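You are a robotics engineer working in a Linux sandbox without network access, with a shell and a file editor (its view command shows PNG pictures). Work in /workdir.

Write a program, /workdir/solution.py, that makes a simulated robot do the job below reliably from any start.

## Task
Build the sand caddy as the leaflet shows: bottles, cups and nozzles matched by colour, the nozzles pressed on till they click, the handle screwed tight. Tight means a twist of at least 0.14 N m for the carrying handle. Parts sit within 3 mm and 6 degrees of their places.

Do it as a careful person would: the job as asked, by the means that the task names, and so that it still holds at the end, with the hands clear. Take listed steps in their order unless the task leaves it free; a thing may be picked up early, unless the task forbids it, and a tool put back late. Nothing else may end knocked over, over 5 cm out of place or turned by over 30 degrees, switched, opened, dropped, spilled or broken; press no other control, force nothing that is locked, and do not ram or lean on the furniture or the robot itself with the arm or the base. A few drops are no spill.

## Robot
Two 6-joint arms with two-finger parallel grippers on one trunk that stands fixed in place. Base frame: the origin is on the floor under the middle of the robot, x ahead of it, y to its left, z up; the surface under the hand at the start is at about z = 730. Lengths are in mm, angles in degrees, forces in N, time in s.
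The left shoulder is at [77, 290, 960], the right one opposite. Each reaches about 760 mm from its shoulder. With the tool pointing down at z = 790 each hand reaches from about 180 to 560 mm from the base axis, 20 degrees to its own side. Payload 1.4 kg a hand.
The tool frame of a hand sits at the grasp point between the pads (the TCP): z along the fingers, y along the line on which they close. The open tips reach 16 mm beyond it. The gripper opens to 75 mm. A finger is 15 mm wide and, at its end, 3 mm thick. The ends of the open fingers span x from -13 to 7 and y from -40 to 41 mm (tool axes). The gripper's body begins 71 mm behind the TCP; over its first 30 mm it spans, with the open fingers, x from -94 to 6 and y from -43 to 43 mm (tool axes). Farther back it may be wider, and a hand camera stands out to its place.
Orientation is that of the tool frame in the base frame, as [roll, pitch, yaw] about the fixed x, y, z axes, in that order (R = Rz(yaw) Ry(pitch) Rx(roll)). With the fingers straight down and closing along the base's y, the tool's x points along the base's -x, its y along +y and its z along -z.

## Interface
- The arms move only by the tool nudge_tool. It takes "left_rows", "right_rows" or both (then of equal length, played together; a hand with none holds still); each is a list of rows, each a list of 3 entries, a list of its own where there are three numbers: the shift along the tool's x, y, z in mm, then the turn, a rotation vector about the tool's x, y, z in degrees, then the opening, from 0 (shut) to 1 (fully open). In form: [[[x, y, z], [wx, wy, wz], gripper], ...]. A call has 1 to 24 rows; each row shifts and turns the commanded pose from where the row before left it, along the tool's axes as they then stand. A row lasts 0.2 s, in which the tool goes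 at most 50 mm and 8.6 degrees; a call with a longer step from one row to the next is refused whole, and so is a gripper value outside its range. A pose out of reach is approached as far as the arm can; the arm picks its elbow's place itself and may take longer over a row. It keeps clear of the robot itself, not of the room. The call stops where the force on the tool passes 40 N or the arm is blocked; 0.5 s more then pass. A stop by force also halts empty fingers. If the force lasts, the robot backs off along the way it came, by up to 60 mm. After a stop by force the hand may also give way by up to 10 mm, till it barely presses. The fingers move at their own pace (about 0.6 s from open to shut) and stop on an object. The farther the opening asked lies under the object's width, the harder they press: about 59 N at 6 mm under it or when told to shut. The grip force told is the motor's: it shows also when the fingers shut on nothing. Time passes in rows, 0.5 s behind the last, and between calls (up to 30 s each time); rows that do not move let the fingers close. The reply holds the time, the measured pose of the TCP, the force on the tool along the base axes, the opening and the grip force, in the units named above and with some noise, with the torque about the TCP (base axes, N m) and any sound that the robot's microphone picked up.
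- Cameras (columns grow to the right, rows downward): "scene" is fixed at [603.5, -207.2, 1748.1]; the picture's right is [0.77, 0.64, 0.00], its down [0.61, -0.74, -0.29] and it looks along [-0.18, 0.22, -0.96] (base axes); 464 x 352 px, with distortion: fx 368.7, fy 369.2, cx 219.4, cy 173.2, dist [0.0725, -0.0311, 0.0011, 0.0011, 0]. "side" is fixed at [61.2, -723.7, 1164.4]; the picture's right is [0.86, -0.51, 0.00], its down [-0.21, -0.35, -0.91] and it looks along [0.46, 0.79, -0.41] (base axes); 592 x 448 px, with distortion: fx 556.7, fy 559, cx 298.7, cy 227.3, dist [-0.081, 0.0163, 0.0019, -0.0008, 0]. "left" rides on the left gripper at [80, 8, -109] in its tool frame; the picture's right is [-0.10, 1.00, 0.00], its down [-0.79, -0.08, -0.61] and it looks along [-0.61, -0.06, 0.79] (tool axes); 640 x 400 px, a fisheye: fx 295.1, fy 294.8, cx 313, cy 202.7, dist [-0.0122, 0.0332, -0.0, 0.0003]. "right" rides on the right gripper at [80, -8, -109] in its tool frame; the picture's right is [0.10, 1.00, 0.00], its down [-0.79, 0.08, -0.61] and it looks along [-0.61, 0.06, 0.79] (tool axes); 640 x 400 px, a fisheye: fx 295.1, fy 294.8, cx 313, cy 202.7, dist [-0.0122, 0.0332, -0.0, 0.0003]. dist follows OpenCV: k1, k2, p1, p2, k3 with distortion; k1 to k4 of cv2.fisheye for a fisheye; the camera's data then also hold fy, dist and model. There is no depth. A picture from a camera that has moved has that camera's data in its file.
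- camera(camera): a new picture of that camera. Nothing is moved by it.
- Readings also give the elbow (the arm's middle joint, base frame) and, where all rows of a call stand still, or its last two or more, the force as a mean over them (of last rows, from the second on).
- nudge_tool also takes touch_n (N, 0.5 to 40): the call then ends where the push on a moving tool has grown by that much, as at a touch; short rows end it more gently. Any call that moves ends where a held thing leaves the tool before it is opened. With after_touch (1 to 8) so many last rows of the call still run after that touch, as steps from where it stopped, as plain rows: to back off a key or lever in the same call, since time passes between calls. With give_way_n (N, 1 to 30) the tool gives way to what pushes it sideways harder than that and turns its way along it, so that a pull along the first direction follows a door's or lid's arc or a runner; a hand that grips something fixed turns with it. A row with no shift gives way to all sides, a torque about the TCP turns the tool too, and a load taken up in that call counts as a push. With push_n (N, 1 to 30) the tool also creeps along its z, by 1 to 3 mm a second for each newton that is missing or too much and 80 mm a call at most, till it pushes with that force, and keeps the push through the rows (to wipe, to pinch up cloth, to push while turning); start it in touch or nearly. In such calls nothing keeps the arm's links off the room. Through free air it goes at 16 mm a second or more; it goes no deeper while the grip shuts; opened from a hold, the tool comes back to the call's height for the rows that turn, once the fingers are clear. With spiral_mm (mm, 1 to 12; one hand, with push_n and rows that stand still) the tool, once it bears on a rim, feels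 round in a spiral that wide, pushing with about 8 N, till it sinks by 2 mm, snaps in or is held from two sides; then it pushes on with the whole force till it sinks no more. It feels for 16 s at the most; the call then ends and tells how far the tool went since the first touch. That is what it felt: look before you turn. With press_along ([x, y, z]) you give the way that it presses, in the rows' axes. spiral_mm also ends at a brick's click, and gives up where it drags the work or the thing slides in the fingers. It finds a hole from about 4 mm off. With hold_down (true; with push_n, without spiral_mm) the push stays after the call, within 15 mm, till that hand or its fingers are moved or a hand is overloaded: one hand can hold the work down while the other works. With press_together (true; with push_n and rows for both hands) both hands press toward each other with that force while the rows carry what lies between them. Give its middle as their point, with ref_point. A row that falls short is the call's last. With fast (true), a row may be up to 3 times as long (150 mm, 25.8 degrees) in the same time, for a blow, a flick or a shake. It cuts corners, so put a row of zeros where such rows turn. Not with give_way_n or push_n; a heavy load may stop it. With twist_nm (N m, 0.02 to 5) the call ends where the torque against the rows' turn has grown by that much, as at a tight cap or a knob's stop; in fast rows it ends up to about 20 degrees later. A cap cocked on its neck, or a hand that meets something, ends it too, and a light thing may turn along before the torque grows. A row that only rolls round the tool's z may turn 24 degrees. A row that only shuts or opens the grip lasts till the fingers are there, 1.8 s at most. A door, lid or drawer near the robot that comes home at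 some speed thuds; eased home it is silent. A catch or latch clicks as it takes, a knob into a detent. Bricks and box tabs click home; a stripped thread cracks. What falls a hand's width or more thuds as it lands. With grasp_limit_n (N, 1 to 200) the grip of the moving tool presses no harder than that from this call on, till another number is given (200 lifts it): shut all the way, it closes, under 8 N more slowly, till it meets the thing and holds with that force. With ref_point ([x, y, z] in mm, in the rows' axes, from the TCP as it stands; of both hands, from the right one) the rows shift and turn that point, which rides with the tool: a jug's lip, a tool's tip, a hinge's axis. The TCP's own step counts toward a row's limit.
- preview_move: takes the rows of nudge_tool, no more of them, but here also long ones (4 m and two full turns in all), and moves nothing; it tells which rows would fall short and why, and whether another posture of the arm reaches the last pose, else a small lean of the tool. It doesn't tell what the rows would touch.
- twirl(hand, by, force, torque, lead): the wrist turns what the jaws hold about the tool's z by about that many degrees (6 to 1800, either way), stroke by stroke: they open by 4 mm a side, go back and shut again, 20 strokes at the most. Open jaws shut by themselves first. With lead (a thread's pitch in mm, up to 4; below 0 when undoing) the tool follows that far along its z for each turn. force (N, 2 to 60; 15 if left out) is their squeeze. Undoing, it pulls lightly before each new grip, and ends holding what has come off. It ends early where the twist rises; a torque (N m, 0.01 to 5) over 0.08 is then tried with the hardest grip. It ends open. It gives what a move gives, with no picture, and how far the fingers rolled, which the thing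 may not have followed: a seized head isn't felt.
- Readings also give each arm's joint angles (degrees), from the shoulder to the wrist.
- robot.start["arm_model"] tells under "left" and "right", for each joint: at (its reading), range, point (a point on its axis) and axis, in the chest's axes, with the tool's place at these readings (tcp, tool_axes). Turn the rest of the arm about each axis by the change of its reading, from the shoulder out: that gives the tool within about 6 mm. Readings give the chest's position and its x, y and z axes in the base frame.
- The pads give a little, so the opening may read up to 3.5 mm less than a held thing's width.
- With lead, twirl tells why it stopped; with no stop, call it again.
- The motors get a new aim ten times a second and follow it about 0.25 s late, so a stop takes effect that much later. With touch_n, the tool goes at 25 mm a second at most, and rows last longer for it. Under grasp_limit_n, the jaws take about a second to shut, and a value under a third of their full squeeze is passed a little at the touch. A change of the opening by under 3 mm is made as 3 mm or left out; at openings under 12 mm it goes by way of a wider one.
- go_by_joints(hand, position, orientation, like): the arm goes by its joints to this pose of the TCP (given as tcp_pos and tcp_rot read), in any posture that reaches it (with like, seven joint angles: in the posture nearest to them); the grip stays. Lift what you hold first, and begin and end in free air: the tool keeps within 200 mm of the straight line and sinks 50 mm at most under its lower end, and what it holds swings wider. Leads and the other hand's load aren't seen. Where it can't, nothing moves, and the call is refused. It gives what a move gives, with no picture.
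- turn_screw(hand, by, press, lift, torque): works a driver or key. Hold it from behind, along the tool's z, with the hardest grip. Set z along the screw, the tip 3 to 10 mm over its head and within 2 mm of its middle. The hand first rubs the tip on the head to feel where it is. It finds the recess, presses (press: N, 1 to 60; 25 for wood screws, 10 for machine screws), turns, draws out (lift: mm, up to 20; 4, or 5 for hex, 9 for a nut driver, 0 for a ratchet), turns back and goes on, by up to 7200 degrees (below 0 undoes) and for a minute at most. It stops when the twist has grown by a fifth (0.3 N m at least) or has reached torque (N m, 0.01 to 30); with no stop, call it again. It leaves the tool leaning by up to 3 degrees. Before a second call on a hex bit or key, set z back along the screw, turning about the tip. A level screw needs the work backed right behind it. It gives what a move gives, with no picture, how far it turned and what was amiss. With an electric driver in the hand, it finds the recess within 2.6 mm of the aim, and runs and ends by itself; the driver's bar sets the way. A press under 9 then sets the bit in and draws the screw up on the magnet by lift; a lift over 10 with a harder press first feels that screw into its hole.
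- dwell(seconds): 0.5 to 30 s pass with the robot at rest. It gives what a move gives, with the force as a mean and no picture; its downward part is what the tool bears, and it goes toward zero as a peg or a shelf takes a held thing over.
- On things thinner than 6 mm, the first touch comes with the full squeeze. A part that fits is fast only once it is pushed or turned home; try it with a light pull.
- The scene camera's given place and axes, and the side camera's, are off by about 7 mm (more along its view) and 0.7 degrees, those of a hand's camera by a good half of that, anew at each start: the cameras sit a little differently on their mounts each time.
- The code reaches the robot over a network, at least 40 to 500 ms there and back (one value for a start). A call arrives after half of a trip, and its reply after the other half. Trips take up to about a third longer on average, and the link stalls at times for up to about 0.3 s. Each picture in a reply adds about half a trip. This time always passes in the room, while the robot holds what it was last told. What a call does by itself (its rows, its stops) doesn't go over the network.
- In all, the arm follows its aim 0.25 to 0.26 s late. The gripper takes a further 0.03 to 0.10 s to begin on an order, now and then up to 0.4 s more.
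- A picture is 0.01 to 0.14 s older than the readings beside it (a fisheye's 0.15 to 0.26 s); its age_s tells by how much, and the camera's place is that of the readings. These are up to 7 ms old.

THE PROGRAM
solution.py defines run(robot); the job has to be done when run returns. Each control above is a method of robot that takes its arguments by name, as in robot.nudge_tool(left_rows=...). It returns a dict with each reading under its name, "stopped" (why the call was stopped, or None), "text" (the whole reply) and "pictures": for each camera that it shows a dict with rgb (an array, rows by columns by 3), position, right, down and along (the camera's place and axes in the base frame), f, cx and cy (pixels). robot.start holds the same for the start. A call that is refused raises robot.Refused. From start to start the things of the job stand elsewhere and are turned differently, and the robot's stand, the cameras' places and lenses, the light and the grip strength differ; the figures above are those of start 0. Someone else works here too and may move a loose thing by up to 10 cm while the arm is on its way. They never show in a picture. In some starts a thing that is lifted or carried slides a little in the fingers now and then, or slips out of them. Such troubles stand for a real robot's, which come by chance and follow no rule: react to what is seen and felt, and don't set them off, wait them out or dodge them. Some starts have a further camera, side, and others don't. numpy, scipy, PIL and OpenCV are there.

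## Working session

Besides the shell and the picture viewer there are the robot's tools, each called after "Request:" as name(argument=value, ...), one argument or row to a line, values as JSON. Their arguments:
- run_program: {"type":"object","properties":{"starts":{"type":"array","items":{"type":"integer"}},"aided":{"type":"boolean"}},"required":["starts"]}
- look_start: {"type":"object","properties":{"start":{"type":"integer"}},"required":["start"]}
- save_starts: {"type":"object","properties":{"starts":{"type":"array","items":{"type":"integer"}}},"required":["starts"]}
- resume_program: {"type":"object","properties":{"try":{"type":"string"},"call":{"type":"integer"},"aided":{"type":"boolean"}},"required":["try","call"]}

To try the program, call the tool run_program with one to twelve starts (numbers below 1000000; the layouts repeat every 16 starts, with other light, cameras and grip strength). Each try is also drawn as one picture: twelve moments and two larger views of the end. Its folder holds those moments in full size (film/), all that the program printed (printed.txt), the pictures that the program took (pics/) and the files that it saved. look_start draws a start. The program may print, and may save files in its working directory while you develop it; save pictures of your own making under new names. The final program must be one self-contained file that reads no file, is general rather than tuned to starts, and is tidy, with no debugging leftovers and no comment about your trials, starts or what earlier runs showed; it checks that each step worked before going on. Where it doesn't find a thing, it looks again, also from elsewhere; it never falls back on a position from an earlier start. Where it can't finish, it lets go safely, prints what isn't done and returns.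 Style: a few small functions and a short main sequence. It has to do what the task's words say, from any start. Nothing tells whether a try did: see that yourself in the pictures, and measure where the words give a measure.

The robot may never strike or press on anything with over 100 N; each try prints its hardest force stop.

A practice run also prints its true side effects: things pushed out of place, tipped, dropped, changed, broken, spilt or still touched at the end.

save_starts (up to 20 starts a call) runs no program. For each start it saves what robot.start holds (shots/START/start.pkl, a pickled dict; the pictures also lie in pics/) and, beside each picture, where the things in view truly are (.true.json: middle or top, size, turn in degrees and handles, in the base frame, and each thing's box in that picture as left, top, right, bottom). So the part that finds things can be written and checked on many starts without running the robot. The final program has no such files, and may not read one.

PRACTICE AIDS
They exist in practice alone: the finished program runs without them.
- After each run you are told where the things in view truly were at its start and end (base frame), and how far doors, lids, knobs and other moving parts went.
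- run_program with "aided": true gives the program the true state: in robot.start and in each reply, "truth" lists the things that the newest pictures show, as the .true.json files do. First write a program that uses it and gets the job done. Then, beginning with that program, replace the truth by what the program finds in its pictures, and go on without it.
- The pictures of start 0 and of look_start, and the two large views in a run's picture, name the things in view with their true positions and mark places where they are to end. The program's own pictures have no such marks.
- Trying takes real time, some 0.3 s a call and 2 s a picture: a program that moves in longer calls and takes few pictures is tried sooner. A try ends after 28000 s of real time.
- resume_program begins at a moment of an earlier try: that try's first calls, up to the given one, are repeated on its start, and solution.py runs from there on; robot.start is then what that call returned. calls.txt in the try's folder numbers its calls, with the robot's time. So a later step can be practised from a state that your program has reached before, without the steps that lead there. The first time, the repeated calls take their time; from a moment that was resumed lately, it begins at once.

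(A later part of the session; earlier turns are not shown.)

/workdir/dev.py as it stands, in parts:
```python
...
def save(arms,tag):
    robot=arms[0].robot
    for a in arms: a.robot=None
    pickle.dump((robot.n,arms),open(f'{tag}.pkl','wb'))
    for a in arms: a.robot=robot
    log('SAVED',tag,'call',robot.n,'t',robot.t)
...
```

Request:
run_program(
  starts=[162,163,164,165,166,167,168,169,170,174,186,190],
  aided=false,
)

```text
start 162: the program ran to its end; ended at 865 s after 602 calls; force stops 0; side effects: none; picture: runs/068_start162/film.png
truly, at the start (base frame, mm): caddy foot middle [474.0, 110.0, 747.0], turned -103.0 degrees; red sand bottle middle [499.0, 323.0, 772.0], turned -139.0 degrees; yellow sand bottle middle [495.0, 511.0, 772.0], turned -64.0 degrees; green sand bottle middle [499.0, 417.0, 772.0], turned -89.0 degrees; blue sand bottle middle [438.0, 436.0, 772.0], turned -85.0 degrees; purple sand bottle middle [414.0, 369.0, 772.0], turned -64.0 degrees; red nozzle middle [501.0, -143.0, 749.0], turned -91.0 degrees; yellow nozzle middle [414.0, -229.0, 749.0], turned -91.0 degrees; green nozzle middle [417.0, -59.0, 749.0], turned -91.0 degrees; blue nozzle middle [417.0, -143.0, 749.0], turned -91.0 degrees; purple nozzle middle [500.0, -58.0, 749.0], turned -91.0 degrees; carrying handle middle [500.0, -238.0, 812.0], turned -91.0 degrees; bottle tray middle [457.0, 416.0, 737.0], turned -89.0 degrees; caddy leaflet middle [711.0, 130.0, 863.0], turned -91.0 degrees; nozzle tray middle [461.0, -148.0, 738.0], turned -91.0 degrees
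truly, at the end (base frame, mm): caddy foot middle [317.0, 57.0, 747.0], turned -103.0 degrees; red sand bottle middle [263.0, 71.0, 782.0], turned 169.0 degrees; yellow sand bottle middle [288.0, 10.0, 782.0], turned -162.0 degrees; green sand bottle middle [353.0, 15.0, 782.0], turned -168.0 degrees; blue sand bottle middle [368.0, 80.0, 782.0], turned -121.0 degrees; purple sand bottle middle [311.0, 113.0, 782.0], turned -112.0 degrees; red nozzle middle [263.0, 71.0, 827.0], turned -66.0 degrees; yellow nozzle middle [288.0, 10.0, 827.0], turned -44.0 degrees; green nozzle middle [353.0, 15.0, 827.0], turned -34.0 degrees; blue nozzle middle [368.0, 80.0, 827.0], turned -59.0 degrees; purple nozzle middle [311.0, 114.0, 828.0], turned -58.0 degrees; carrying handle middle [317.0, 57.0, 829.0], turned -41.0 degrees; bottle tray middle [457.0, 416.0, 737.0], turned -89.0 degrees; nozzle tray middle [457.0, -154.0, 738.0], turned -88.0 degrees
The sand caddy is built.

start 163: the program ran to its end; ended at 791 s after 577 calls; force stops 0; side effects: none; picture: runs/068_start163/film.png
truly, at the start (base frame, mm): caddy foot middle [491.0, 37.0, 747.0], turned -93.0 degrees; red sand bottle middle [557.0, 235.0, 772.0], turned -139.0 degrees; yellow sand bottle middle [554.0, 423.0, 772.0], turned -64.0 degrees; green sand bottle middle [558.0, 329.0, 772.0], turned -89.0 degrees; blue sand bottle middle [333.0, 336.0, 768.0], turned 150.0 degrees; purple sand bottle middle [472.0, 282.0, 772.0], turned -64.0 degrees; red nozzle middle [544.0, -227.0, 749.0], turned -92.0 degrees; yellow nozzle middle [455.0, -312.0, 749.0], turned -92.0 degrees; green nozzle middle [461.0, -142.0, 749.0], turned -92.0 degrees; blue nozzle middle [460.0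, -226.0, 749.0], turned -92.0 degrees; purple nozzle middle [544.0, -142.0, 749.0], turned -92.0 degrees; carrying handle middle [541.0, -322.0, 812.0], turned -92.0 degrees; bottle tray middle [516.0, 329.0, 737.0], turned -89.0 degrees; nozzle tray middle [504.0, -231.0, 738.0], turned -92.0 degrees
truly, at the end (base frame, mm): caddy foot middle [319.0, 18.0, 747.0], turned -89.0 degrees; red sand bottle middle [262.0, 17.0, 782.0], turned 92.0 degrees; yellow sand bottle middle [303.0, -35.0, 782.0], turned -133.0 degrees; green sand bottle middle [364.0, -14.0, 782.0], turned -140.0 degrees; blue sand bottle middle [362.0, 52.0, 782.0], turned 102.0 degrees; purple sand bottle middle [299.0, 70.0, 782.0], turned -106.0 degrees; red nozzle middle [262.0, 17.0, 827.0], turned -84.0 degrees; yellow nozzle middle [303.0, -35.0, 827.0], turned -44.0 degrees; green nozzle middle [364.0, -14.0, 827.0], turned -70.0 degrees; blue nozzle middle [362.0, 52.0, 827.0], turned -73.0 degrees; purple nozzle middle [299.0, 70.0, 827.0], turned -53.0 degrees; carrying handle middle [319.0, 18.0, 829.0], turned -39.0 degrees; bottle tray middle [516.0, 329.0, 737.0], turned -89.0 degrees; nozzle tray middle [504.0, -231.0, 738.0], turned -92.0 degrees
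The sand caddy is built.

start 164: the program ran to its end; ended at 866 s after 601 calls; force stops 0; side effects: none; picture: runs/068_start164/film.png
truly, at the start (base frame, mm): caddy foot middle [492.0, 107.0, 747.0], turned -105.0 degrees; red sand bottle middle [542.0, 311.0, 772.0], turned -142.0 degrees; yellow sand bottle middle [550.0, 499.0, 772.0], turned -67.0 degrees; green sand bottle middle [548.0, 405.0, 772.0], turned -92.0 degrees; blue sand bottle middle [449.0, 445.0, 772.0], turned 112.0 degrees; purple sand bottle middle [460.0, 362.0, 772.0], turned -67.0 degrees; red nozzle middle [554.0, -173.0, 749.0], turned -91.0 degrees; yellow nozzle middle [467.0, -258.0, 749.0], turned -91.0 degrees; green nozzle middle [471.0, -88.0, 749.0], turned -91.0 degrees; blue nozzle middle [470.0, -172.0, 749.0], turned -91.0 degrees; purple nozzle middle [554.0, -88.0, 749.0], turned -91.0 degrees; carrying handle middle [553.0, -268.0, 812.0], turned -91.0 degrees; bottle tray middle [506.0, 406.0, 737.0], turned -92.0 degrees; nozzle tray middle [514.0, -177.0, 738.0], turned -91.0 degrees
truly, at the end (base frame, mm): caddy foot middle [323.0, 58.0, 747.0], turned -101.0 degrees; red sand bottle middle [268.0, 68.0, 782.0], turned 130.0 degrees; yellow sand bottle middle [295.0, 8.0, 782.0], turned -159.0 degrees; green sand bottle middle [361.0, 17.0, 782.0], turned -166.0 degrees; blue sand bottle middle [373.0, 82.0, 782.0], turned 58.0 degrees; purple sand bottle middle [316.0, 114.0, 782.0], turned -111.0 degrees; red nozzle middle [268.0, 68.0, 828.0], turned 34.0 degrees; yellow nozzle middle [295.0, 8.0, 827.0], turned -43.0 degrees; green nozzle middle [361.0, 17.0, 827.0], turned -71.0 degrees; blue nozzle middle [373.0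, 81.0, 828.0], turned -56.0 degrees; purple nozzle middle [316.0, 114.0, 827.0], turned -54.0 degrees; carrying handle middle [323.0, 58.0, 829.0], turned -39.0 degrees; bottle tray middle [506.0, 406.0, 737.0], turned -92.0 degrees; nozzle tray middle [514.0, -177.0, 738.0], turned -91.0 degrees
The sand caddy is built.

start 165: the program ran to its end; ended at 773 s after 579 calls; force stops 0; side effects: none; picture: runs/068_start165/film.png
truly, at the start (base frame, mm): caddy foot middle [443.0, -34.0, 747.0], turned -80.0 degrees; red sand bottle middle [507.0, 167.0, 772.0], turned -139.0 degrees; yellow sand bottle middle [505.0, 355.0, 772.0], turned -64.0 degrees; green sand bottle middle [508.0, 261.0, 772.0], turned -89.0 degrees; blue sand bottle middle [339.0, 346.0, 768.0], turned 129.0 degrees; purple sand bottle middle [423.0, 214.0, 772.0], turned -64.0 degrees; red nozzle middle [505.0, -325.0, 749.0], turned -93.0 degrees; yellow nozzle middle [414.0, -407.0, 749.0], turned -93.0 degrees; green nozzle middle [425.0, -237.0, 749.0], turned -93.0 degrees; blue nozzle middle [421.0, -321.0, 749.0], turned -93.0 degrees; purple nozzle middle [508.0, -240.0, 749.0], turned -93.0 degrees; carrying handle middle [500.0, -420.0, 812.0], turned -93.0 degrees; bottle tray middle [466.0, 261.0, 737.0], turned -89.0 degrees; nozzle tray middle [465.0, -328.0, 738.0], turned -93.0 degrees
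truly, at the end (base frame, mm): caddy foot middle [319.0, -19.0, 747.0], turned -86.0 degrees; red sand bottle middle [263.0, -23.0, 782.0], turned 161.0 degrees; yellow sand bottle middle [305.0, -73.0, 782.0], turned -127.0 degrees; green sand bottle middle [366.0, -49.0, 782.0], turned -132.0 degrees; blue sand bottle middle [362.0, 17.0, 782.0], turned 77.0 degrees; purple sand bottle middle [298.0, 34.0, 782.0], turned -99.0 degrees; red nozzle middle [263.0, -23.0, 827.0], turned -74.0 degrees; yellow nozzle middle [305.0, -73.0, 827.0], turned -30.0 degrees; green nozzle middle [366.0, -49.0, 827.0], turned -62.0 degrees; blue nozzle middle [362.0, 17.0, 827.0], turned -61.0 degrees; purple nozzle middle [298.0, 34.0, 827.0], turned -34.0 degrees; carrying handle middle [319.0, -19.0, 829.0], turned -28.0 degrees; nozzle tray middle [465.0, -328.0, 738.0], turned -93.0 degrees; bottle tray middle [466.0, 261.0, 737.0], turned -89.0 degrees; batik mat middle [680.0, -342.0, 754.0], its own corners [[761.0, -301.0, 731.0], [679.0, -440.0, 733.0], [738.0, -390.0, 754.0], [622.0, -274.0, 731.0]], 22% lying open
The sand caddy is built.

start 166: the program ran to its end; ended at 866 s after 624 calls; force stops 0; side effects: none; picture: runs/068_start166/film.png
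truly, at the start (base frame, mm): caddy foot middle [461.0, 25.0, 747.0], turned -76.0 degrees; red sand bottle middle [503.0, 227.0, 772.0], turned -140.0 degrees; yellow sand bottle middle [503.0, 415.0, 772.0], turned -65.0 degrees; green sand bottle middle [505.0, 321.0, 772.0], turned -90.0 degrees; blue sand bottle middle [311.0, 332.0, 768.0], turned -59.0 degrees; purple sand bottle middle [419.0, 275.0, 772.0], turned -65.0 degrees; red nozzle middle [483.0, -246.0, 749.0], turned -97.0 degrees; yellow nozzle middle [387.0, -321.0, 749.0], turned -97.0 degrees; green nozzle middle [409.0, -152.0, 749.0], turned -97.0 degrees; blue nozzle middle [400.0, -236.0, 749.0], turned -97.0 degrees; purple nozzle middle [492.0, -161.0, 749.0], turned -97.0 degrees; carrying handle middle [471.0, -340.0, 812.0], turned -97.0 degrees; bottle tray middle [463.0, 321.0, 737.0], turned -90.0 degrees; nozzle tray middle [443.0, -245.0, 738.0], turned -97.0 degrees; caddy leaflet middle [727.0, 51.0, 863.0], turned -95.0 degrees
truly, at the end (base frame, mm): caddy foot middle [319.0, 8.0, 747.0], turned -75.0 degrees; red sand bottle middle [264.0, -7.0, 782.0], turned 173.0 degrees; yellow sand bottle middle [315.0, -48.0, 782.0], turned -135.0 degrees; green sand bottle middle [371.0, -12.0, 782.0], turned -138.0 degrees; blue sand bottle middle [354.0, 52.0, 782.0], turned -107.0 degrees; purple sand bottle middle [288.0, 55.0, 782.0], turned -109.0 degrees; red nozzle middle [264.0, -7.0, 827.0], turned -69.0 degrees; yellow nozzle middle [315.0, -48.0, 827.0], turned -50.0 degrees; green nozzle middle [371.0, -12.0, 827.0], turned -77.0 degrees; blue nozzle middle [354.0, 52.0, 828.0], turned -57.0 degrees; purple nozzle middle [288.0, 55.0, 827.0], turned -58.0 degrees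; carrying handle middle [319.0, 8.0, 829.0], turned -41.0 degrees; nozzle tray middle [443.0, -245.0, 738.0], turned -97.0 degrees; bottle tray middle [463.0, 321.0, 737.0], turned -90.0 degrees; batik mat middle [681.0, -292.0, 754.0], its own corners [[761.0, -251.0, 731.0], [679.0, -390.0, 733.0], [738.0, -340.0, 754.0], [622.0, -224.0, 731.0]], 22% lying open
The sand caddy is built.

start 167: the program ran to its end; ended at 823 s after 600 calls; force stops 0; side effects: none; picture: runs/068_start167/film.png
truly, at the start (base frame, mm): caddy foot middle [453.0, -96.0, 747.0], turned 148.0 degrees; red sand bottle middle [503.0, 127.0, 772.0], turned -140.0 degrees; yellow sand bottle middle [503.0, 315.0, 772.0], turned -65.0 degrees; green sand bottle middle [505.0, 221.0, 772.0], turned -90.0 degrees; blue sand bottle middle [278.0, 258.0, 768.0], turned 77.0 degrees; purple sand bottle middle [419.0, 175.0, 772.0], turned -65.0 degrees; red nozzle middle [486.0, -373.0, 749.0], turned -94.0 degrees; yellow nozzle middle [394.0, -453.0, 749.0], turned -94.0 degrees; green nozzle middle [407.0, -284.0, 749.0], turned -94.0 degrees; blue nozzle middle [402.0, -368.0, 749.0], turned -94.0 degrees; purple nozzle middle [490.0, -288.0, 749.0], turned -94.0 degrees; carrying handle middle [479.0, -467.0, 812.0], turned -94.0 degrees; bottle tray middle [463.0, 221.0, 737.0], turned -90.0 degrees; nozzle tray middle [446.0, -375.0, 738.0], turned -94.0 degrees; teal t-shirt middle [701.0, 295.0, 762.0], its own corners (two of the hem, then the upper outer ends) [[622.0, 290.0, 731.0], [694.0, 299.0, 731.0], [750.0, 197.0, 731.0], [646.0, 372.0, 731.0]], the middle of its top edge [785.0, 273.0, 735.0], 20% lying open
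truly, at the end (base frame, mm): caddy foot middle [314.0, -37.0, 747.0], turned 148.0 degrees; red sand bottle middle [343.0, 11.0, 782.0], turned -165.0 degrees; yellow sand bottle middle [278.0, 6.0, 782.0], turned -141.0 degrees; green sand bottle middle [262.0, -58.0, 782.0], turned -140.0 degrees; blue sand bottle middle [318.0, -92.0, 782.0], turned 94.0 degrees; purple sand bottle middle [369.0, -49.0, 782.0], turned -94.0 degrees; red nozzle middle [343.0, 11.0, 827.0], turned -96.0 degrees; yellow nozzle middle [278.0, 6.0, 827.0], turned -16.0 degrees; green nozzle middle [262.0, -58.0, 827.0], turned -47.0 degrees; blue nozzle middle [318.0, -92.0, 827.0], turned -24.0 degrees; purple nozzle middle [369.0, -49.0, 827.0], turned -57.0 degrees; carrying handle middle [314.0, -37.0, 829.0], turned -27.0 degrees; nozzle tray middle [446.0, -375.0, 738.0], turned -94.0 degrees; bottle tray middle [463.0, 221.0, 737.0], turned -90.0 degrees
The sand caddy is built.

start 168: the program ran to its end; ended at 839 s after 582 calls; force stops 0; side effects: none; picture: runs/068_start168/film.png
truly, at the start (base frame, mm): caddy foot middle [464.0, 32.0, 747.0], turned 7.0 degrees; red sand bottle middle [484.0, 225.0, 772.0], turned -144.0 degrees; yellow sand bottle middle [499.0, 413.0, 772.0], turned -69.0 degrees; green sand bottle middle [494.0, 319.0, 772.0], turned -94.0 degrees; blue sand bottle middle [431.0, 394.0, 772.0], turned -137.0 degrees; purple sand bottle middle [404.0, 280.0, 772.0], turned -69.0 degrees; red nozzle middle [487.0, -248.0, 749.0], turned -89.0 degrees; yellow nozzle middle [403.0, -337.0, 749.0], turned -89.0 degrees; green nozzle middle [400.0, -167.0, 749.0], turned -89.0 degrees; blue nozzle middle [403.0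, -251.0, 749.0], turned -89.0 degrees; purple nozzle middle [483.0, -163.0, 749.0], turned -89.0 degrees; carrying handle middle [490.0, -343.0, 812.0], turned -89.0 degrees; nozzle tray middle [447.0, -254.0, 738.0], turned -89.0 degrees; bottle tray middle [452.0, 322.0, 737.0], turned -94.0 degrees; batik mat middle [681.0, -292.0, 754.0], its own corners [[761.0, -251.0, 731.0], [679.0, -390.0, 733.0], [738.0, -340.0, 754.0], [622.0, -224.0, 731.0]], 22% lying open; caddy leaflet middle [696.0, 30.0, 863.0], turned -91.0 degrees
truly, at the end (base frame, mm): caddy foot middle [312.0, 25.0, 747.0], turned 2.0 degrees; red sand bottle middle [313.0, -31.0, 782.0], turned -166.0 degrees; yellow sand bottle middle [365.0, 10.0, 782.0], turned -128.0 degrees; green sand bottle middle [343.0, 72.0, 782.0], turned -136.0 degrees; blue sand bottle middle [277.0, 70.0, 782.0], turned 122.0 degrees; purple sand bottle middle [259.0, 5.0, 782.0], turned -119.0 degrees; red nozzle middle [313.0, -31.0, 827.0], turned -89.0 degrees; yellow nozzle middle [365.0, 10.0, 827.0], turned -36.0 degrees; green nozzle middle [343.0, 72.0, 828.0], turned -55.0 degrees; blue nozzle middle [277.0, 70.0, 827.0], turned -56.0 degrees; purple nozzle middle [259.0, 5.0, 827.0], turned -49.0 degrees; carrying handle middle [312.0, 25.0, 829.0], turned -31.0 degrees; bottle tray middle [452.0, 322.0, 737.0], turned -94.0 degrees; nozzle tray middle [447.0, -254.0, 738.0], turned -89.0 degrees; batik mat middle [681.0, -292.0, 754.0], its own corners [[761.0, -251.0, 731.0], [679.0, -390.0, 733.0], [738.0, -340.0, 754.0], [622.0, -224.0, 731.0]], 22% lying open
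The sand caddy is built.

start 169: the program ran to its end; ended at 892 s after 577 calls; force stops 0; side effects: none; picture: runs/068_start169/film.png
truly, at the start (base frame, mm): caddy foot middle [448.0, -19.0, 747.0], turned -60.0 degrees; red sand bottle middle [499.0, 162.0, 772.0], turned -144.0 degrees; yellow sand bottle middle [511.0, 350.0, 772.0], turned -69.0 degrees; green sand bottle middle [507.0, 256.0, 772.0], turned -94.0 degrees; blue sand bottle middle [398.0, 316.0, 772.0], turned 71.0 degrees; purple sand bottle middle [418.0, 215.0, 772.0], turned -69.0 degrees; red nozzle middle [490.0, -303.0, 749.0], turned -94.0 degrees; yellow nozzle middle [399.0, -385.0, 749.0], turned -94.0 degrees; green nozzle middle [411.0, -215.0, 749.0], turned -94.0 degrees; blue nozzle middle [407.0, -299.0, 749.0], turned -94.0 degrees; purple nozzle middle [494.0, -219.0, 749.0], turned -94.0 degrees; carrying handle middle [484.0, -398.0, 812.0], turned -94.0 degrees; nozzle tray middle [450.0, -306.0, 738.0], turned -94.0 degrees; bottle tray middle [465.0, 258.0, 737.0], turned -94.0 degrees; batik mat middle [680.0, -342.0, 754.0], its own corners [[761.0, -301.0, 731.0], [679.0, -440.0, 733.0], [738.0, -390.0, 754.0], [622.0, -274.0, 731.0]], 22% lying open; caddy leaflet middle [720.0, -25.0, 863.0], turned -91.0 degrees
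truly, at the end (base frame, mm): caddy foot middle [314.0, 1.0, 747.0], turned -65.0 degrees; red sand bottle middle [263.0, -23.0, 782.0], turned 176.0 degrees; yellow sand bottle middle [320.0, -55.0, 782.0], turned -109.0 degrees; green sand bottle middle [368.0, -10.0, 782.0], turned -132.0 degrees; blue sand bottle middle [341.0, 51.0, 782.0], turned 48.0 degrees; purple sand bottle middle [275.0, 42.0, 782.0], turned -105.0 degrees; red nozzle middle [263.0, -23.0, 827.0], turned -80.0 degrees; yellow nozzle middle [320.0, -55.0, 827.0], turned -38.0 degrees; green nozzle middle [368.0, -10.0, 828.0], turned -62.0 degrees; blue nozzle middle [341.0, 51.0, 827.0], turned -61.0 degrees; purple nozzle middle [275.0, 42.0, 828.0], turned -47.0 degrees; carrying handle middle [314.0, 1.0, 829.0], turned -31.0 degrees; nozzle tray middle [450.0, -306.0, 738.0], turned -94.0 degrees; bottle tray middle [465.0, 258.0, 737.0], turned -94.0 degrees; batik mat middle [680.0, -342.0, 754.0], its own corners [[761.0, -301.0, 731.0], [679.0, -440.0, 733.0], [738.0, -390.0, 754.0], [622.0, -274.0, 731.0]], 22% lying open
The sand caddy is built.

start 170: the program ran to its end; ended at 1034 s after 703 calls; force stops 0; side effects: none; picture: runs/068_start170/film.png
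truly, at the start (base frame, mm): caddy foot middle [482.0, 63.0, 747.0], turned -88.0 degrees; red sand bottle middle [502.0, 217.0, 772.0], turned -141.0 degrees; yellow sand bottle middle [505.0, 404.0, 772.0], turned -66.0 degrees; green sand bottle middle [505.0, 310.0, 772.0], turned -91.0 degrees; blue sand bottle middle [223.0, 341.0, 768.0], turned 93.0 degrees; purple sand bottle middle [418.0, 266.0, 772.0], turned -66.0 degrees; red nozzle middle [500.0, -277.0, 749.0], turned -94.0 degrees; yellow nozzle middle [408.0, -358.0, 749.0], turned -94.0 degrees; green nozzle middle [420.0, -188.0, 749.0], turned -94.0 degrees; blue nozzle middle [416.0, -272.0, 749.0], turned -94.0 degrees; purple nozzle middle [503.0, -192.0, 749.0], turned -94.0 degrees; carrying handle middle [494.0, -371.0, 812.0], turned -94.0 degrees; nozzle tray middle [460.0, -279.0, 738.0], turned -94.0 degrees; batik mat middle [681.0, -292.0, 754.0], its own corners [[761.0, -251.0, 731.0], [679.0, -390.0, 733.0], [738.0, -340.0, 754.0], [622.0, -224.0, 731.0]], 22% lying open; bottle tray middle [463.0, 311.0, 737.0], turned -91.0 degrees; caddy leaflet middle [730.0, 31.0, 863.0], turned -91.0 degrees
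truly, at the end (base frame, mm): caddy foot middle [313.0, 31.0, 747.0], turned -84.0 degrees; red sand bottle middle [257.0, 25.0, 782.0], turned 176.0 degrees; yellow sand bottle middle [300.0, -24.0, 782.0], turned -132.0 degrees; green sand bottle middle [360.0, 3.0, 782.0], turned -137.0 degrees; blue sand bottle middle [355.0, 68.0, 782.0], turned 41.0 degrees; purple sand bottle middle [289.0, 82.0, 782.0], turned -103.0 degrees; red nozzle middle [257.0, 25.0, 827.0], turned -77.0 degrees; yellow nozzle middle [300.0, -24.0, 827.0], turned -33.0 degrees; green nozzle middle [360.0, 3.0, 827.0], turned -65.0 degrees; blue nozzle middle [355.0, 68.0, 827.0], turned -67.0 degrees; purple nozzle middle [289.0, 82.0, 827.0], turned -47.0 degrees; carrying handle middle [313.0, 31.0, 829.0], turned -30.0 degrees; nozzle tray middle [460.0, -279.0, 738.0], turned -94.0 degrees; bottle tray middle [463.0, 311.0, 737.0], turned -91.0 degrees; batik mat middle [681.0, -292.0, 754.0], its own corners [[761.0, -251.0, 731.0], [679.0, -390.0, 733.0], [738.0, -340.0, 754.0], [622.0, -224.0, 731.0]], 22% lying open
The sand caddy is built.

start 174: the program ran to its end; ended at 846 s after 632 calls; force stops 0; side effects: none; picture: runs/068_start174/film.png
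truly, at the start (base frame, mm): caddy foot middle [449.0, -41.0, 747.0], turned 151.0 degrees; red sand bottle middle [503.0, 157.0, 772.0], turned -140.0 degrees; yellow sand bottle middle [505.0, 345.0, 772.0], turned -65.0 degrees; green sand bottle middle [506.0, 251.0, 772.0], turned -90.0 degrees; blue sand bottle middle [227.0, 301.0, 768.0], turned -118.0 degrees; purple sand bottle middle [420.0, 206.0, 772.0], turned -65.0 degrees; red nozzle middle [489.0, -320.0, 749.0], turned -88.0 degrees; yellow nozzle middle [406.0, -410.0, 749.0], turned -88.0 degrees; green nozzle middle [401.0, -240.0, 749.0], turned -88.0 degrees; blue nozzle middle [405.0, -324.0, 749.0], turned -88.0 degrees; purple nozzle middle [483.0, -235.0, 749.0], turned -88.0 degrees; carrying handle middle [492.0, -415.0, 812.0], turned -88.0 degrees; nozzle tray middle [449.0, -327.0, 738.0], turned -88.0 degrees; bottle tray middle [464.0, 252.0, 737.0], turned -90.0 degrees; teal t-shirt middle [701.0, 345.0, 762.0], its own corners (two of the hem, then the upper outer ends) [[622.0, 340.0, 731.0], [694.0, 349.0, 731.0], [750.0, 247.0, 731.0], [646.0, 422.0, 731.0]], the middle of its top edge [785.0, 323.0, 735.0], 20% lying open; batik mat middle [680.0, -342.0, 754.0], its own corners [[761.0, -301.0, 731.0], [679.0, -440.0, 733.0], [738.0, -390.0, 754.0], [622.0, -274.0, 731.0]], 22% lying open
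truly, at the end (base frame, mm): caddy foot middle [320.0, -28.0, 747.0], turned 157.0 degrees; red sand bottle middle [343.0, 25.0, 782.0], turned 153.0 degrees; yellow sand bottle middle [277.0, 8.0, 782.0], turned -163.0 degrees; green sand bottle middle [272.0, -57.0, 782.0], turned 177.0 degrees; blue sand bottle middle [332.0, -82.0, 782.0], turned 85.0 degrees; purple sand bottle middle [376.0, -32.0, 782.0], turned -97.0 degrees; red nozzle middle [343.0, 25.0, 827.0], turned -75.0 degrees; yellow nozzle middle [277.0, 8.0, 827.0], turned -16.0 degrees; green nozzle middle [272.0, -57.0, 827.0], turned -49.0 degrees; blue nozzle middle [332.0, -82.0, 827.0], turned -24.0 degrees; purple nozzle middle [376.0, -32.0, 827.0], turned -56.0 degrees; carrying handle middle [320.0, -28.0, 829.0], turned -25.0 degrees; nozzle tray middle [449.0, -327.0, 738.0], turned -88.0 degrees; bottle tray middle [464.0, 252.0, 737.0], turned -90.0 degrees; batik mat middle [680.0, -342.0, 754.0], its own corners [[761.0, -301.0, 731.0], [679.0, -440.0, 733.0], [738.0, -390.0, 754.0], [622.0, -274.0, 731.0]], 22% lying open
The sand caddy is built.

start 186: the program ran to its end; ended at 1012 s after 614 calls; force stops 0; side effects: none; picture: runs/068_start186/film.png
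truly, at the start (base frame, mm): caddy foot middle [482.0, 63.0, 747.0], turned -88.0 degrees; red sand bottle middle [502.0, 217.0, 772.0], turned -141.0 degrees; yellow sand bottle middle [505.0, 404.0, 772.0], turned -66.0 degrees; green sand bottle middle [505.0, 310.0, 772.0], turned -91.0 degrees; blue sand bottle middle [223.0, 341.0, 768.0], turned 93.0 degrees; purple sand bottle middle [418.0, 266.0, 772.0], turned -66.0 degrees; red nozzle middle [500.0, -277.0, 749.0], turned -94.0 degrees; yellow nozzle middle [408.0, -358.0, 749.0], turned -94.0 degrees; green nozzle middle [420.0, -188.0, 749.0], turned -94.0 degrees; blue nozzle middle [416.0, -272.0, 749.0], turned -94.0 degrees; purple nozzle middle [503.0, -192.0, 749.0], turned -94.0 degrees; carrying handle middle [494.0, -371.0, 812.0], turned -94.0 degrees; bottle tray middle [463.0, 311.0, 737.0], turned -91.0 degrees; nozzle tray middle [460.0, -279.0, 738.0], turned -94.0 degrees
truly, at the end (base frame, mm): caddy foot middle [312.0, 31.0, 747.0], turned -84.0 degrees; red sand bottle middle [255.0, 24.0, 782.0], turned 176.0 degrees; yellow sand bottle middle [300.0, -23.0, 782.0], turned -130.0 degrees; green sand bottle middle [360.0, 4.0, 782.0], turned -136.0 degrees; blue sand bottle middle [353.0, 68.0, 782.0], turned 42.0 degrees; purple sand bottle middle [288.0, 81.0, 782.0], turned -103.0 degrees; red nozzle middle [255.0, 24.0, 827.0], turned -77.0 degrees; yellow nozzle middle [300.0, -23.0, 827.0], turned -34.0 degrees; green nozzle middle [360.0, 4.0, 827.0], turned -65.0 degrees; blue nozzle middle [353.0, 68.0, 827.0], turned -66.0 degrees; purple nozzle middle [288.0, 81.0, 827.0], turned -45.0 degrees; carrying handle middle [312.0, 31.0, 829.0], turned -30.0 degrees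; nozzle tray middle [460.0, -279.0, 738.0], turned -94.0 degrees; bottle tray middle [463.0, 311.0, 737.0], turned -91.0 degrees; batik mat middle [681.0, -292.0, 754.0], its own corners [[761.0, -251.0, 731.0], [679.0, -390.0, 733.0], [738.0, -340.0, 754.0], [622.0, -224.0, 731.0]], 22% lying open
The sand caddy is built.

start 190: the program ran to its end; ended at 926 s after 651 calls; force stops 0; side effects: none; picture: runs/068_start190/film.png
truly, at the start (base frame, mm): caddy foot middle [449.0, -41.0, 747.0], turned 151.0 degrees; red sand bottle middle [503.0, 157.0, 772.0], turned -140.0 degrees; yellow sand bottle middle [505.0, 345.0, 772.0], turned -65.0 degrees; green sand bottle middle [506.0, 251.0, 772.0], turned -90.0 degrees; blue sand bottle middle [227.0, 301.0, 768.0], turned -118.0 degrees; purple sand bottle middle [420.0, 206.0, 772.0], turned -65.0 degrees; red nozzle middle [489.0, -320.0, 749.0], turned -88.0 degrees; yellow nozzle middle [406.0, -410.0, 749.0], turned -88.0 degrees; green nozzle middle [401.0, -240.0, 749.0], turned -88.0 degrees; blue nozzle middle [405.0, -324.0, 749.0], turned -88.0 degrees; purple nozzle middle [483.0, -235.0, 749.0], turned -88.0 degrees; carrying handle middle [492.0, -415.0, 812.0], turned -88.0 degrees; nozzle tray middle [449.0, -327.0, 738.0], turned -88.0 degrees; bottle tray middle [464.0, 252.0, 737.0], turned -90.0 degrees; batik mat middle [680.0, -342.0, 754.0], its own corners [[761.0, -301.0, 731.0], [679.0, -440.0, 733.0], [738.0, -390.0, 754.0], [622.0, -274.0, 731.0]], 22% lying open; caddy leaflet middle [695.0, -20.0, 863.0], turned -88.0 degrees
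truly, at the end (base frame, mm): caddy foot middle [319.0, -29.0, 747.0], turned 153.0 degrees; red sand bottle middle [345.0, 21.0, 782.0], turned -167.0 degrees; yellow sand bottle middle [279.0, 11.0, 782.0], turned -166.0 degrees; green sand bottle middle [268.0, -54.0, 782.0], turned 180.0 degrees; blue sand bottle middle [327.0, -85.0, 782.0], turned 169.0 degrees; purple sand bottle middle [374.0, -39.0, 782.0], turned -98.0 degrees; red nozzle middle [344.0, 21.0, 828.0], turned -76.0 degrees; yellow nozzle middle [279.0, 11.0, 827.0], turned -16.0 degrees; green nozzle middle [268.0, -54.0, 827.0], turned -47.0 degrees; blue nozzle middle [327.0, -85.0, 827.0], turned -24.0 degrees; purple nozzle middle [374.0, -39.0, 827.0], turned -56.0 degrees; carrying handle middle [319.0, -29.0, 829.0], turned -25.0 degrees; nozzle tray middle [449.0, -327.0, 738.0], turned -88.0 degrees; bottle tray middle [464.0, 252.0, 737.0], turned -90.0 degrees; batik mat middle [680.0, -342.0, 754.0], its own corners [[761.0, -301.0, 731.0], [679.0, -440.0, 733.0], [738.0, -390.0, 754.0], [622.0, -274.0, 731.0]], 22% lying open
Trying again: the blue bottle has slipped
The sand caddy is built.
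```

```bash
cd /workdir && python3 - <<'E'
import numpy as np
D={162:(317,57,-103,[(263,71),(288,10),(353,15),(368,80),(311,113)]),
163:(319,18,-89,[(262,17),(303,-35),(364,-14),(362,52),(299,70)]),
164:(323,58,-101,[(268,68),(295,8),(361,17),(373,82),(316,114)]),
165:(319,-19,-86,[(263,-23),(305,-73),(366,-49),(362,17),(298,34)]),
166:(319,8,-75,[(264,-7),(315,-48),(371,-12),(354,52),(288,55)]),
167:(314,-37,148,[(343,11),(278,6),(262,-58),(318,-92),(369,-49)]),
168:(312,25,2,[(313,-31),(365,10),(343,72),(277,70),(259,5)]),
169:(314,1,-65,[(263,-23),(320,-55),(368,-10),(341,51),(275,42)]),
170:(313,31,-84,[(257,25),(300,-24),(360,3),(355,68),(289,82)]),
174:(320,-28,157,[(343,25),(277,8),(272,-57),(332,-82),(376,-32)]),
186:(312,31,-84,[(255,24),(300,-23),(360,4),(353,68),(288,81)]),
190:(319,-29,153,[(345,21),(279,11),(268,-54),(327,-85),(374,-39)])}
for s,(x,y,t,B) in D.items():
    a=np.radians(t-90+72*np.arange(5))
    print(s,np.linalg.norm(np.array(B)-np.c_[x+56*np.cos(a),y+56*np.sin(a)],axis=1).round(1))
from PIL import Image, ImageDraw
import glob,os
fs=sorted(glob.glob('runs/068_start190/pics/*_left.png'))
fs=[f for f in fs if 165<int(os.path.basename(f)[:3])<330][:16]
W,H=400,250
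m=Image.new('RGB',(W*4,H*4))
for i,f in enumerate(fs):
    im=Image.open(f).convert('RGB').resize((W,H)); ImageDraw.Draw(im).text((4,4),os.path.basename(f),fill='yellow'); m.paste(im,(i%4*W,i//4*H))
m.save('pics/m190.png')
E
cmp solution.py runs/068_start190/solution.py && echo "same file as run"; grep -n "open(\|truth\|pickle\|sys\.\|/workdir" solution.py | wc -l
```

```text
162 [1.5 1.  0.8 1.2 1.1]
163 [1.  0.7 0.9 1.7 2. ]
164 [0.7 1.3 0.2 0.8 0.5]
165 [0.2 0.6 0.6 0.1 1.1]
166 [1.  1.1 0.3 0.5 0.5]
167 [0.8 0.1 0.1 0.9 1.7]
168 [1.  0.9 0.7 1.  0.9]
169 [0.4 0.9 1.  1.  0.8]
170 [0.3 1.4 1.5 0.6 1.2]
174 [1.8 1.  0.2 0.8 0.9]
186 [1.7 0.9 1.1 0.8 1.7]
190 [0.6 0.6 1.2 1.  1.3]
same file as run
0
```

View /workdir/pics/m190.png

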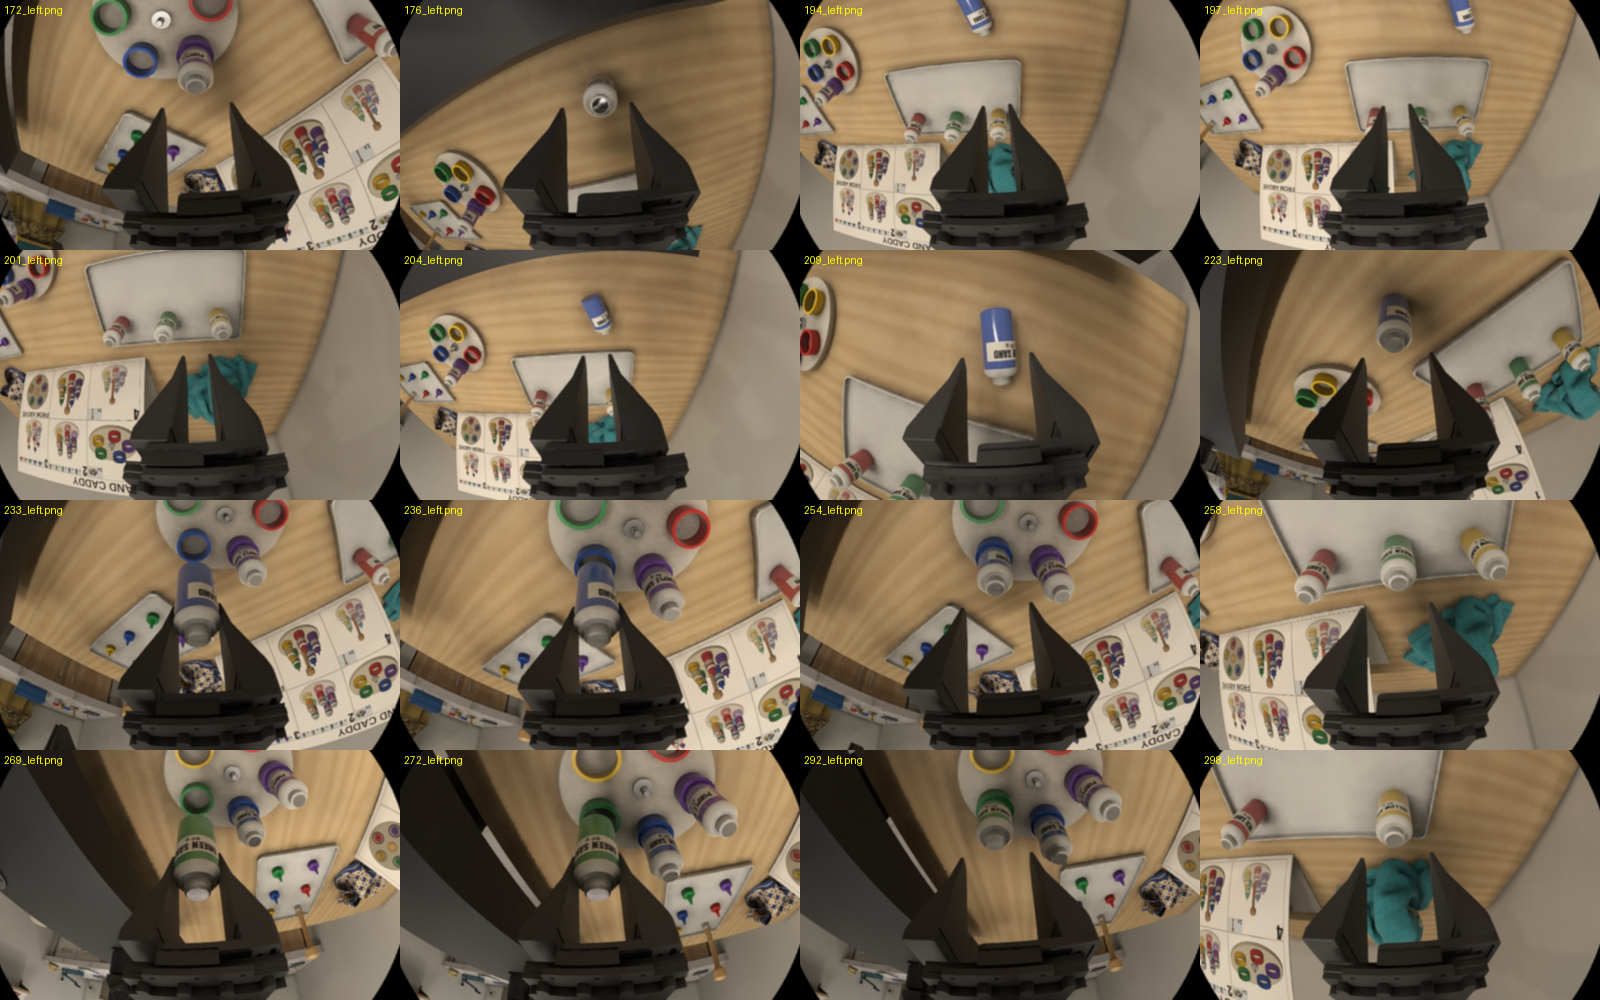

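View /workdir/runs/068_start190/film.png

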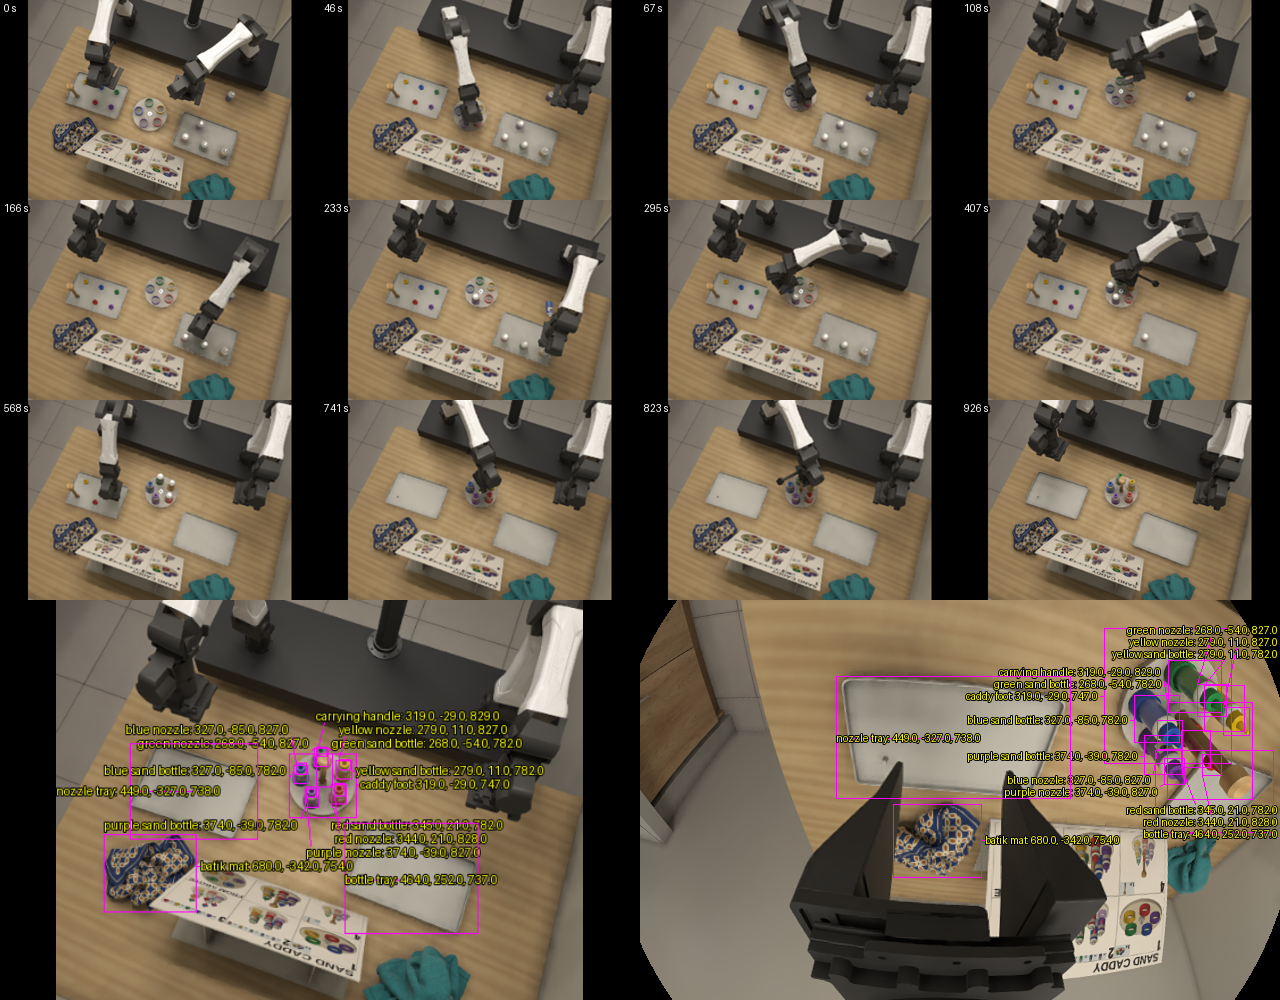

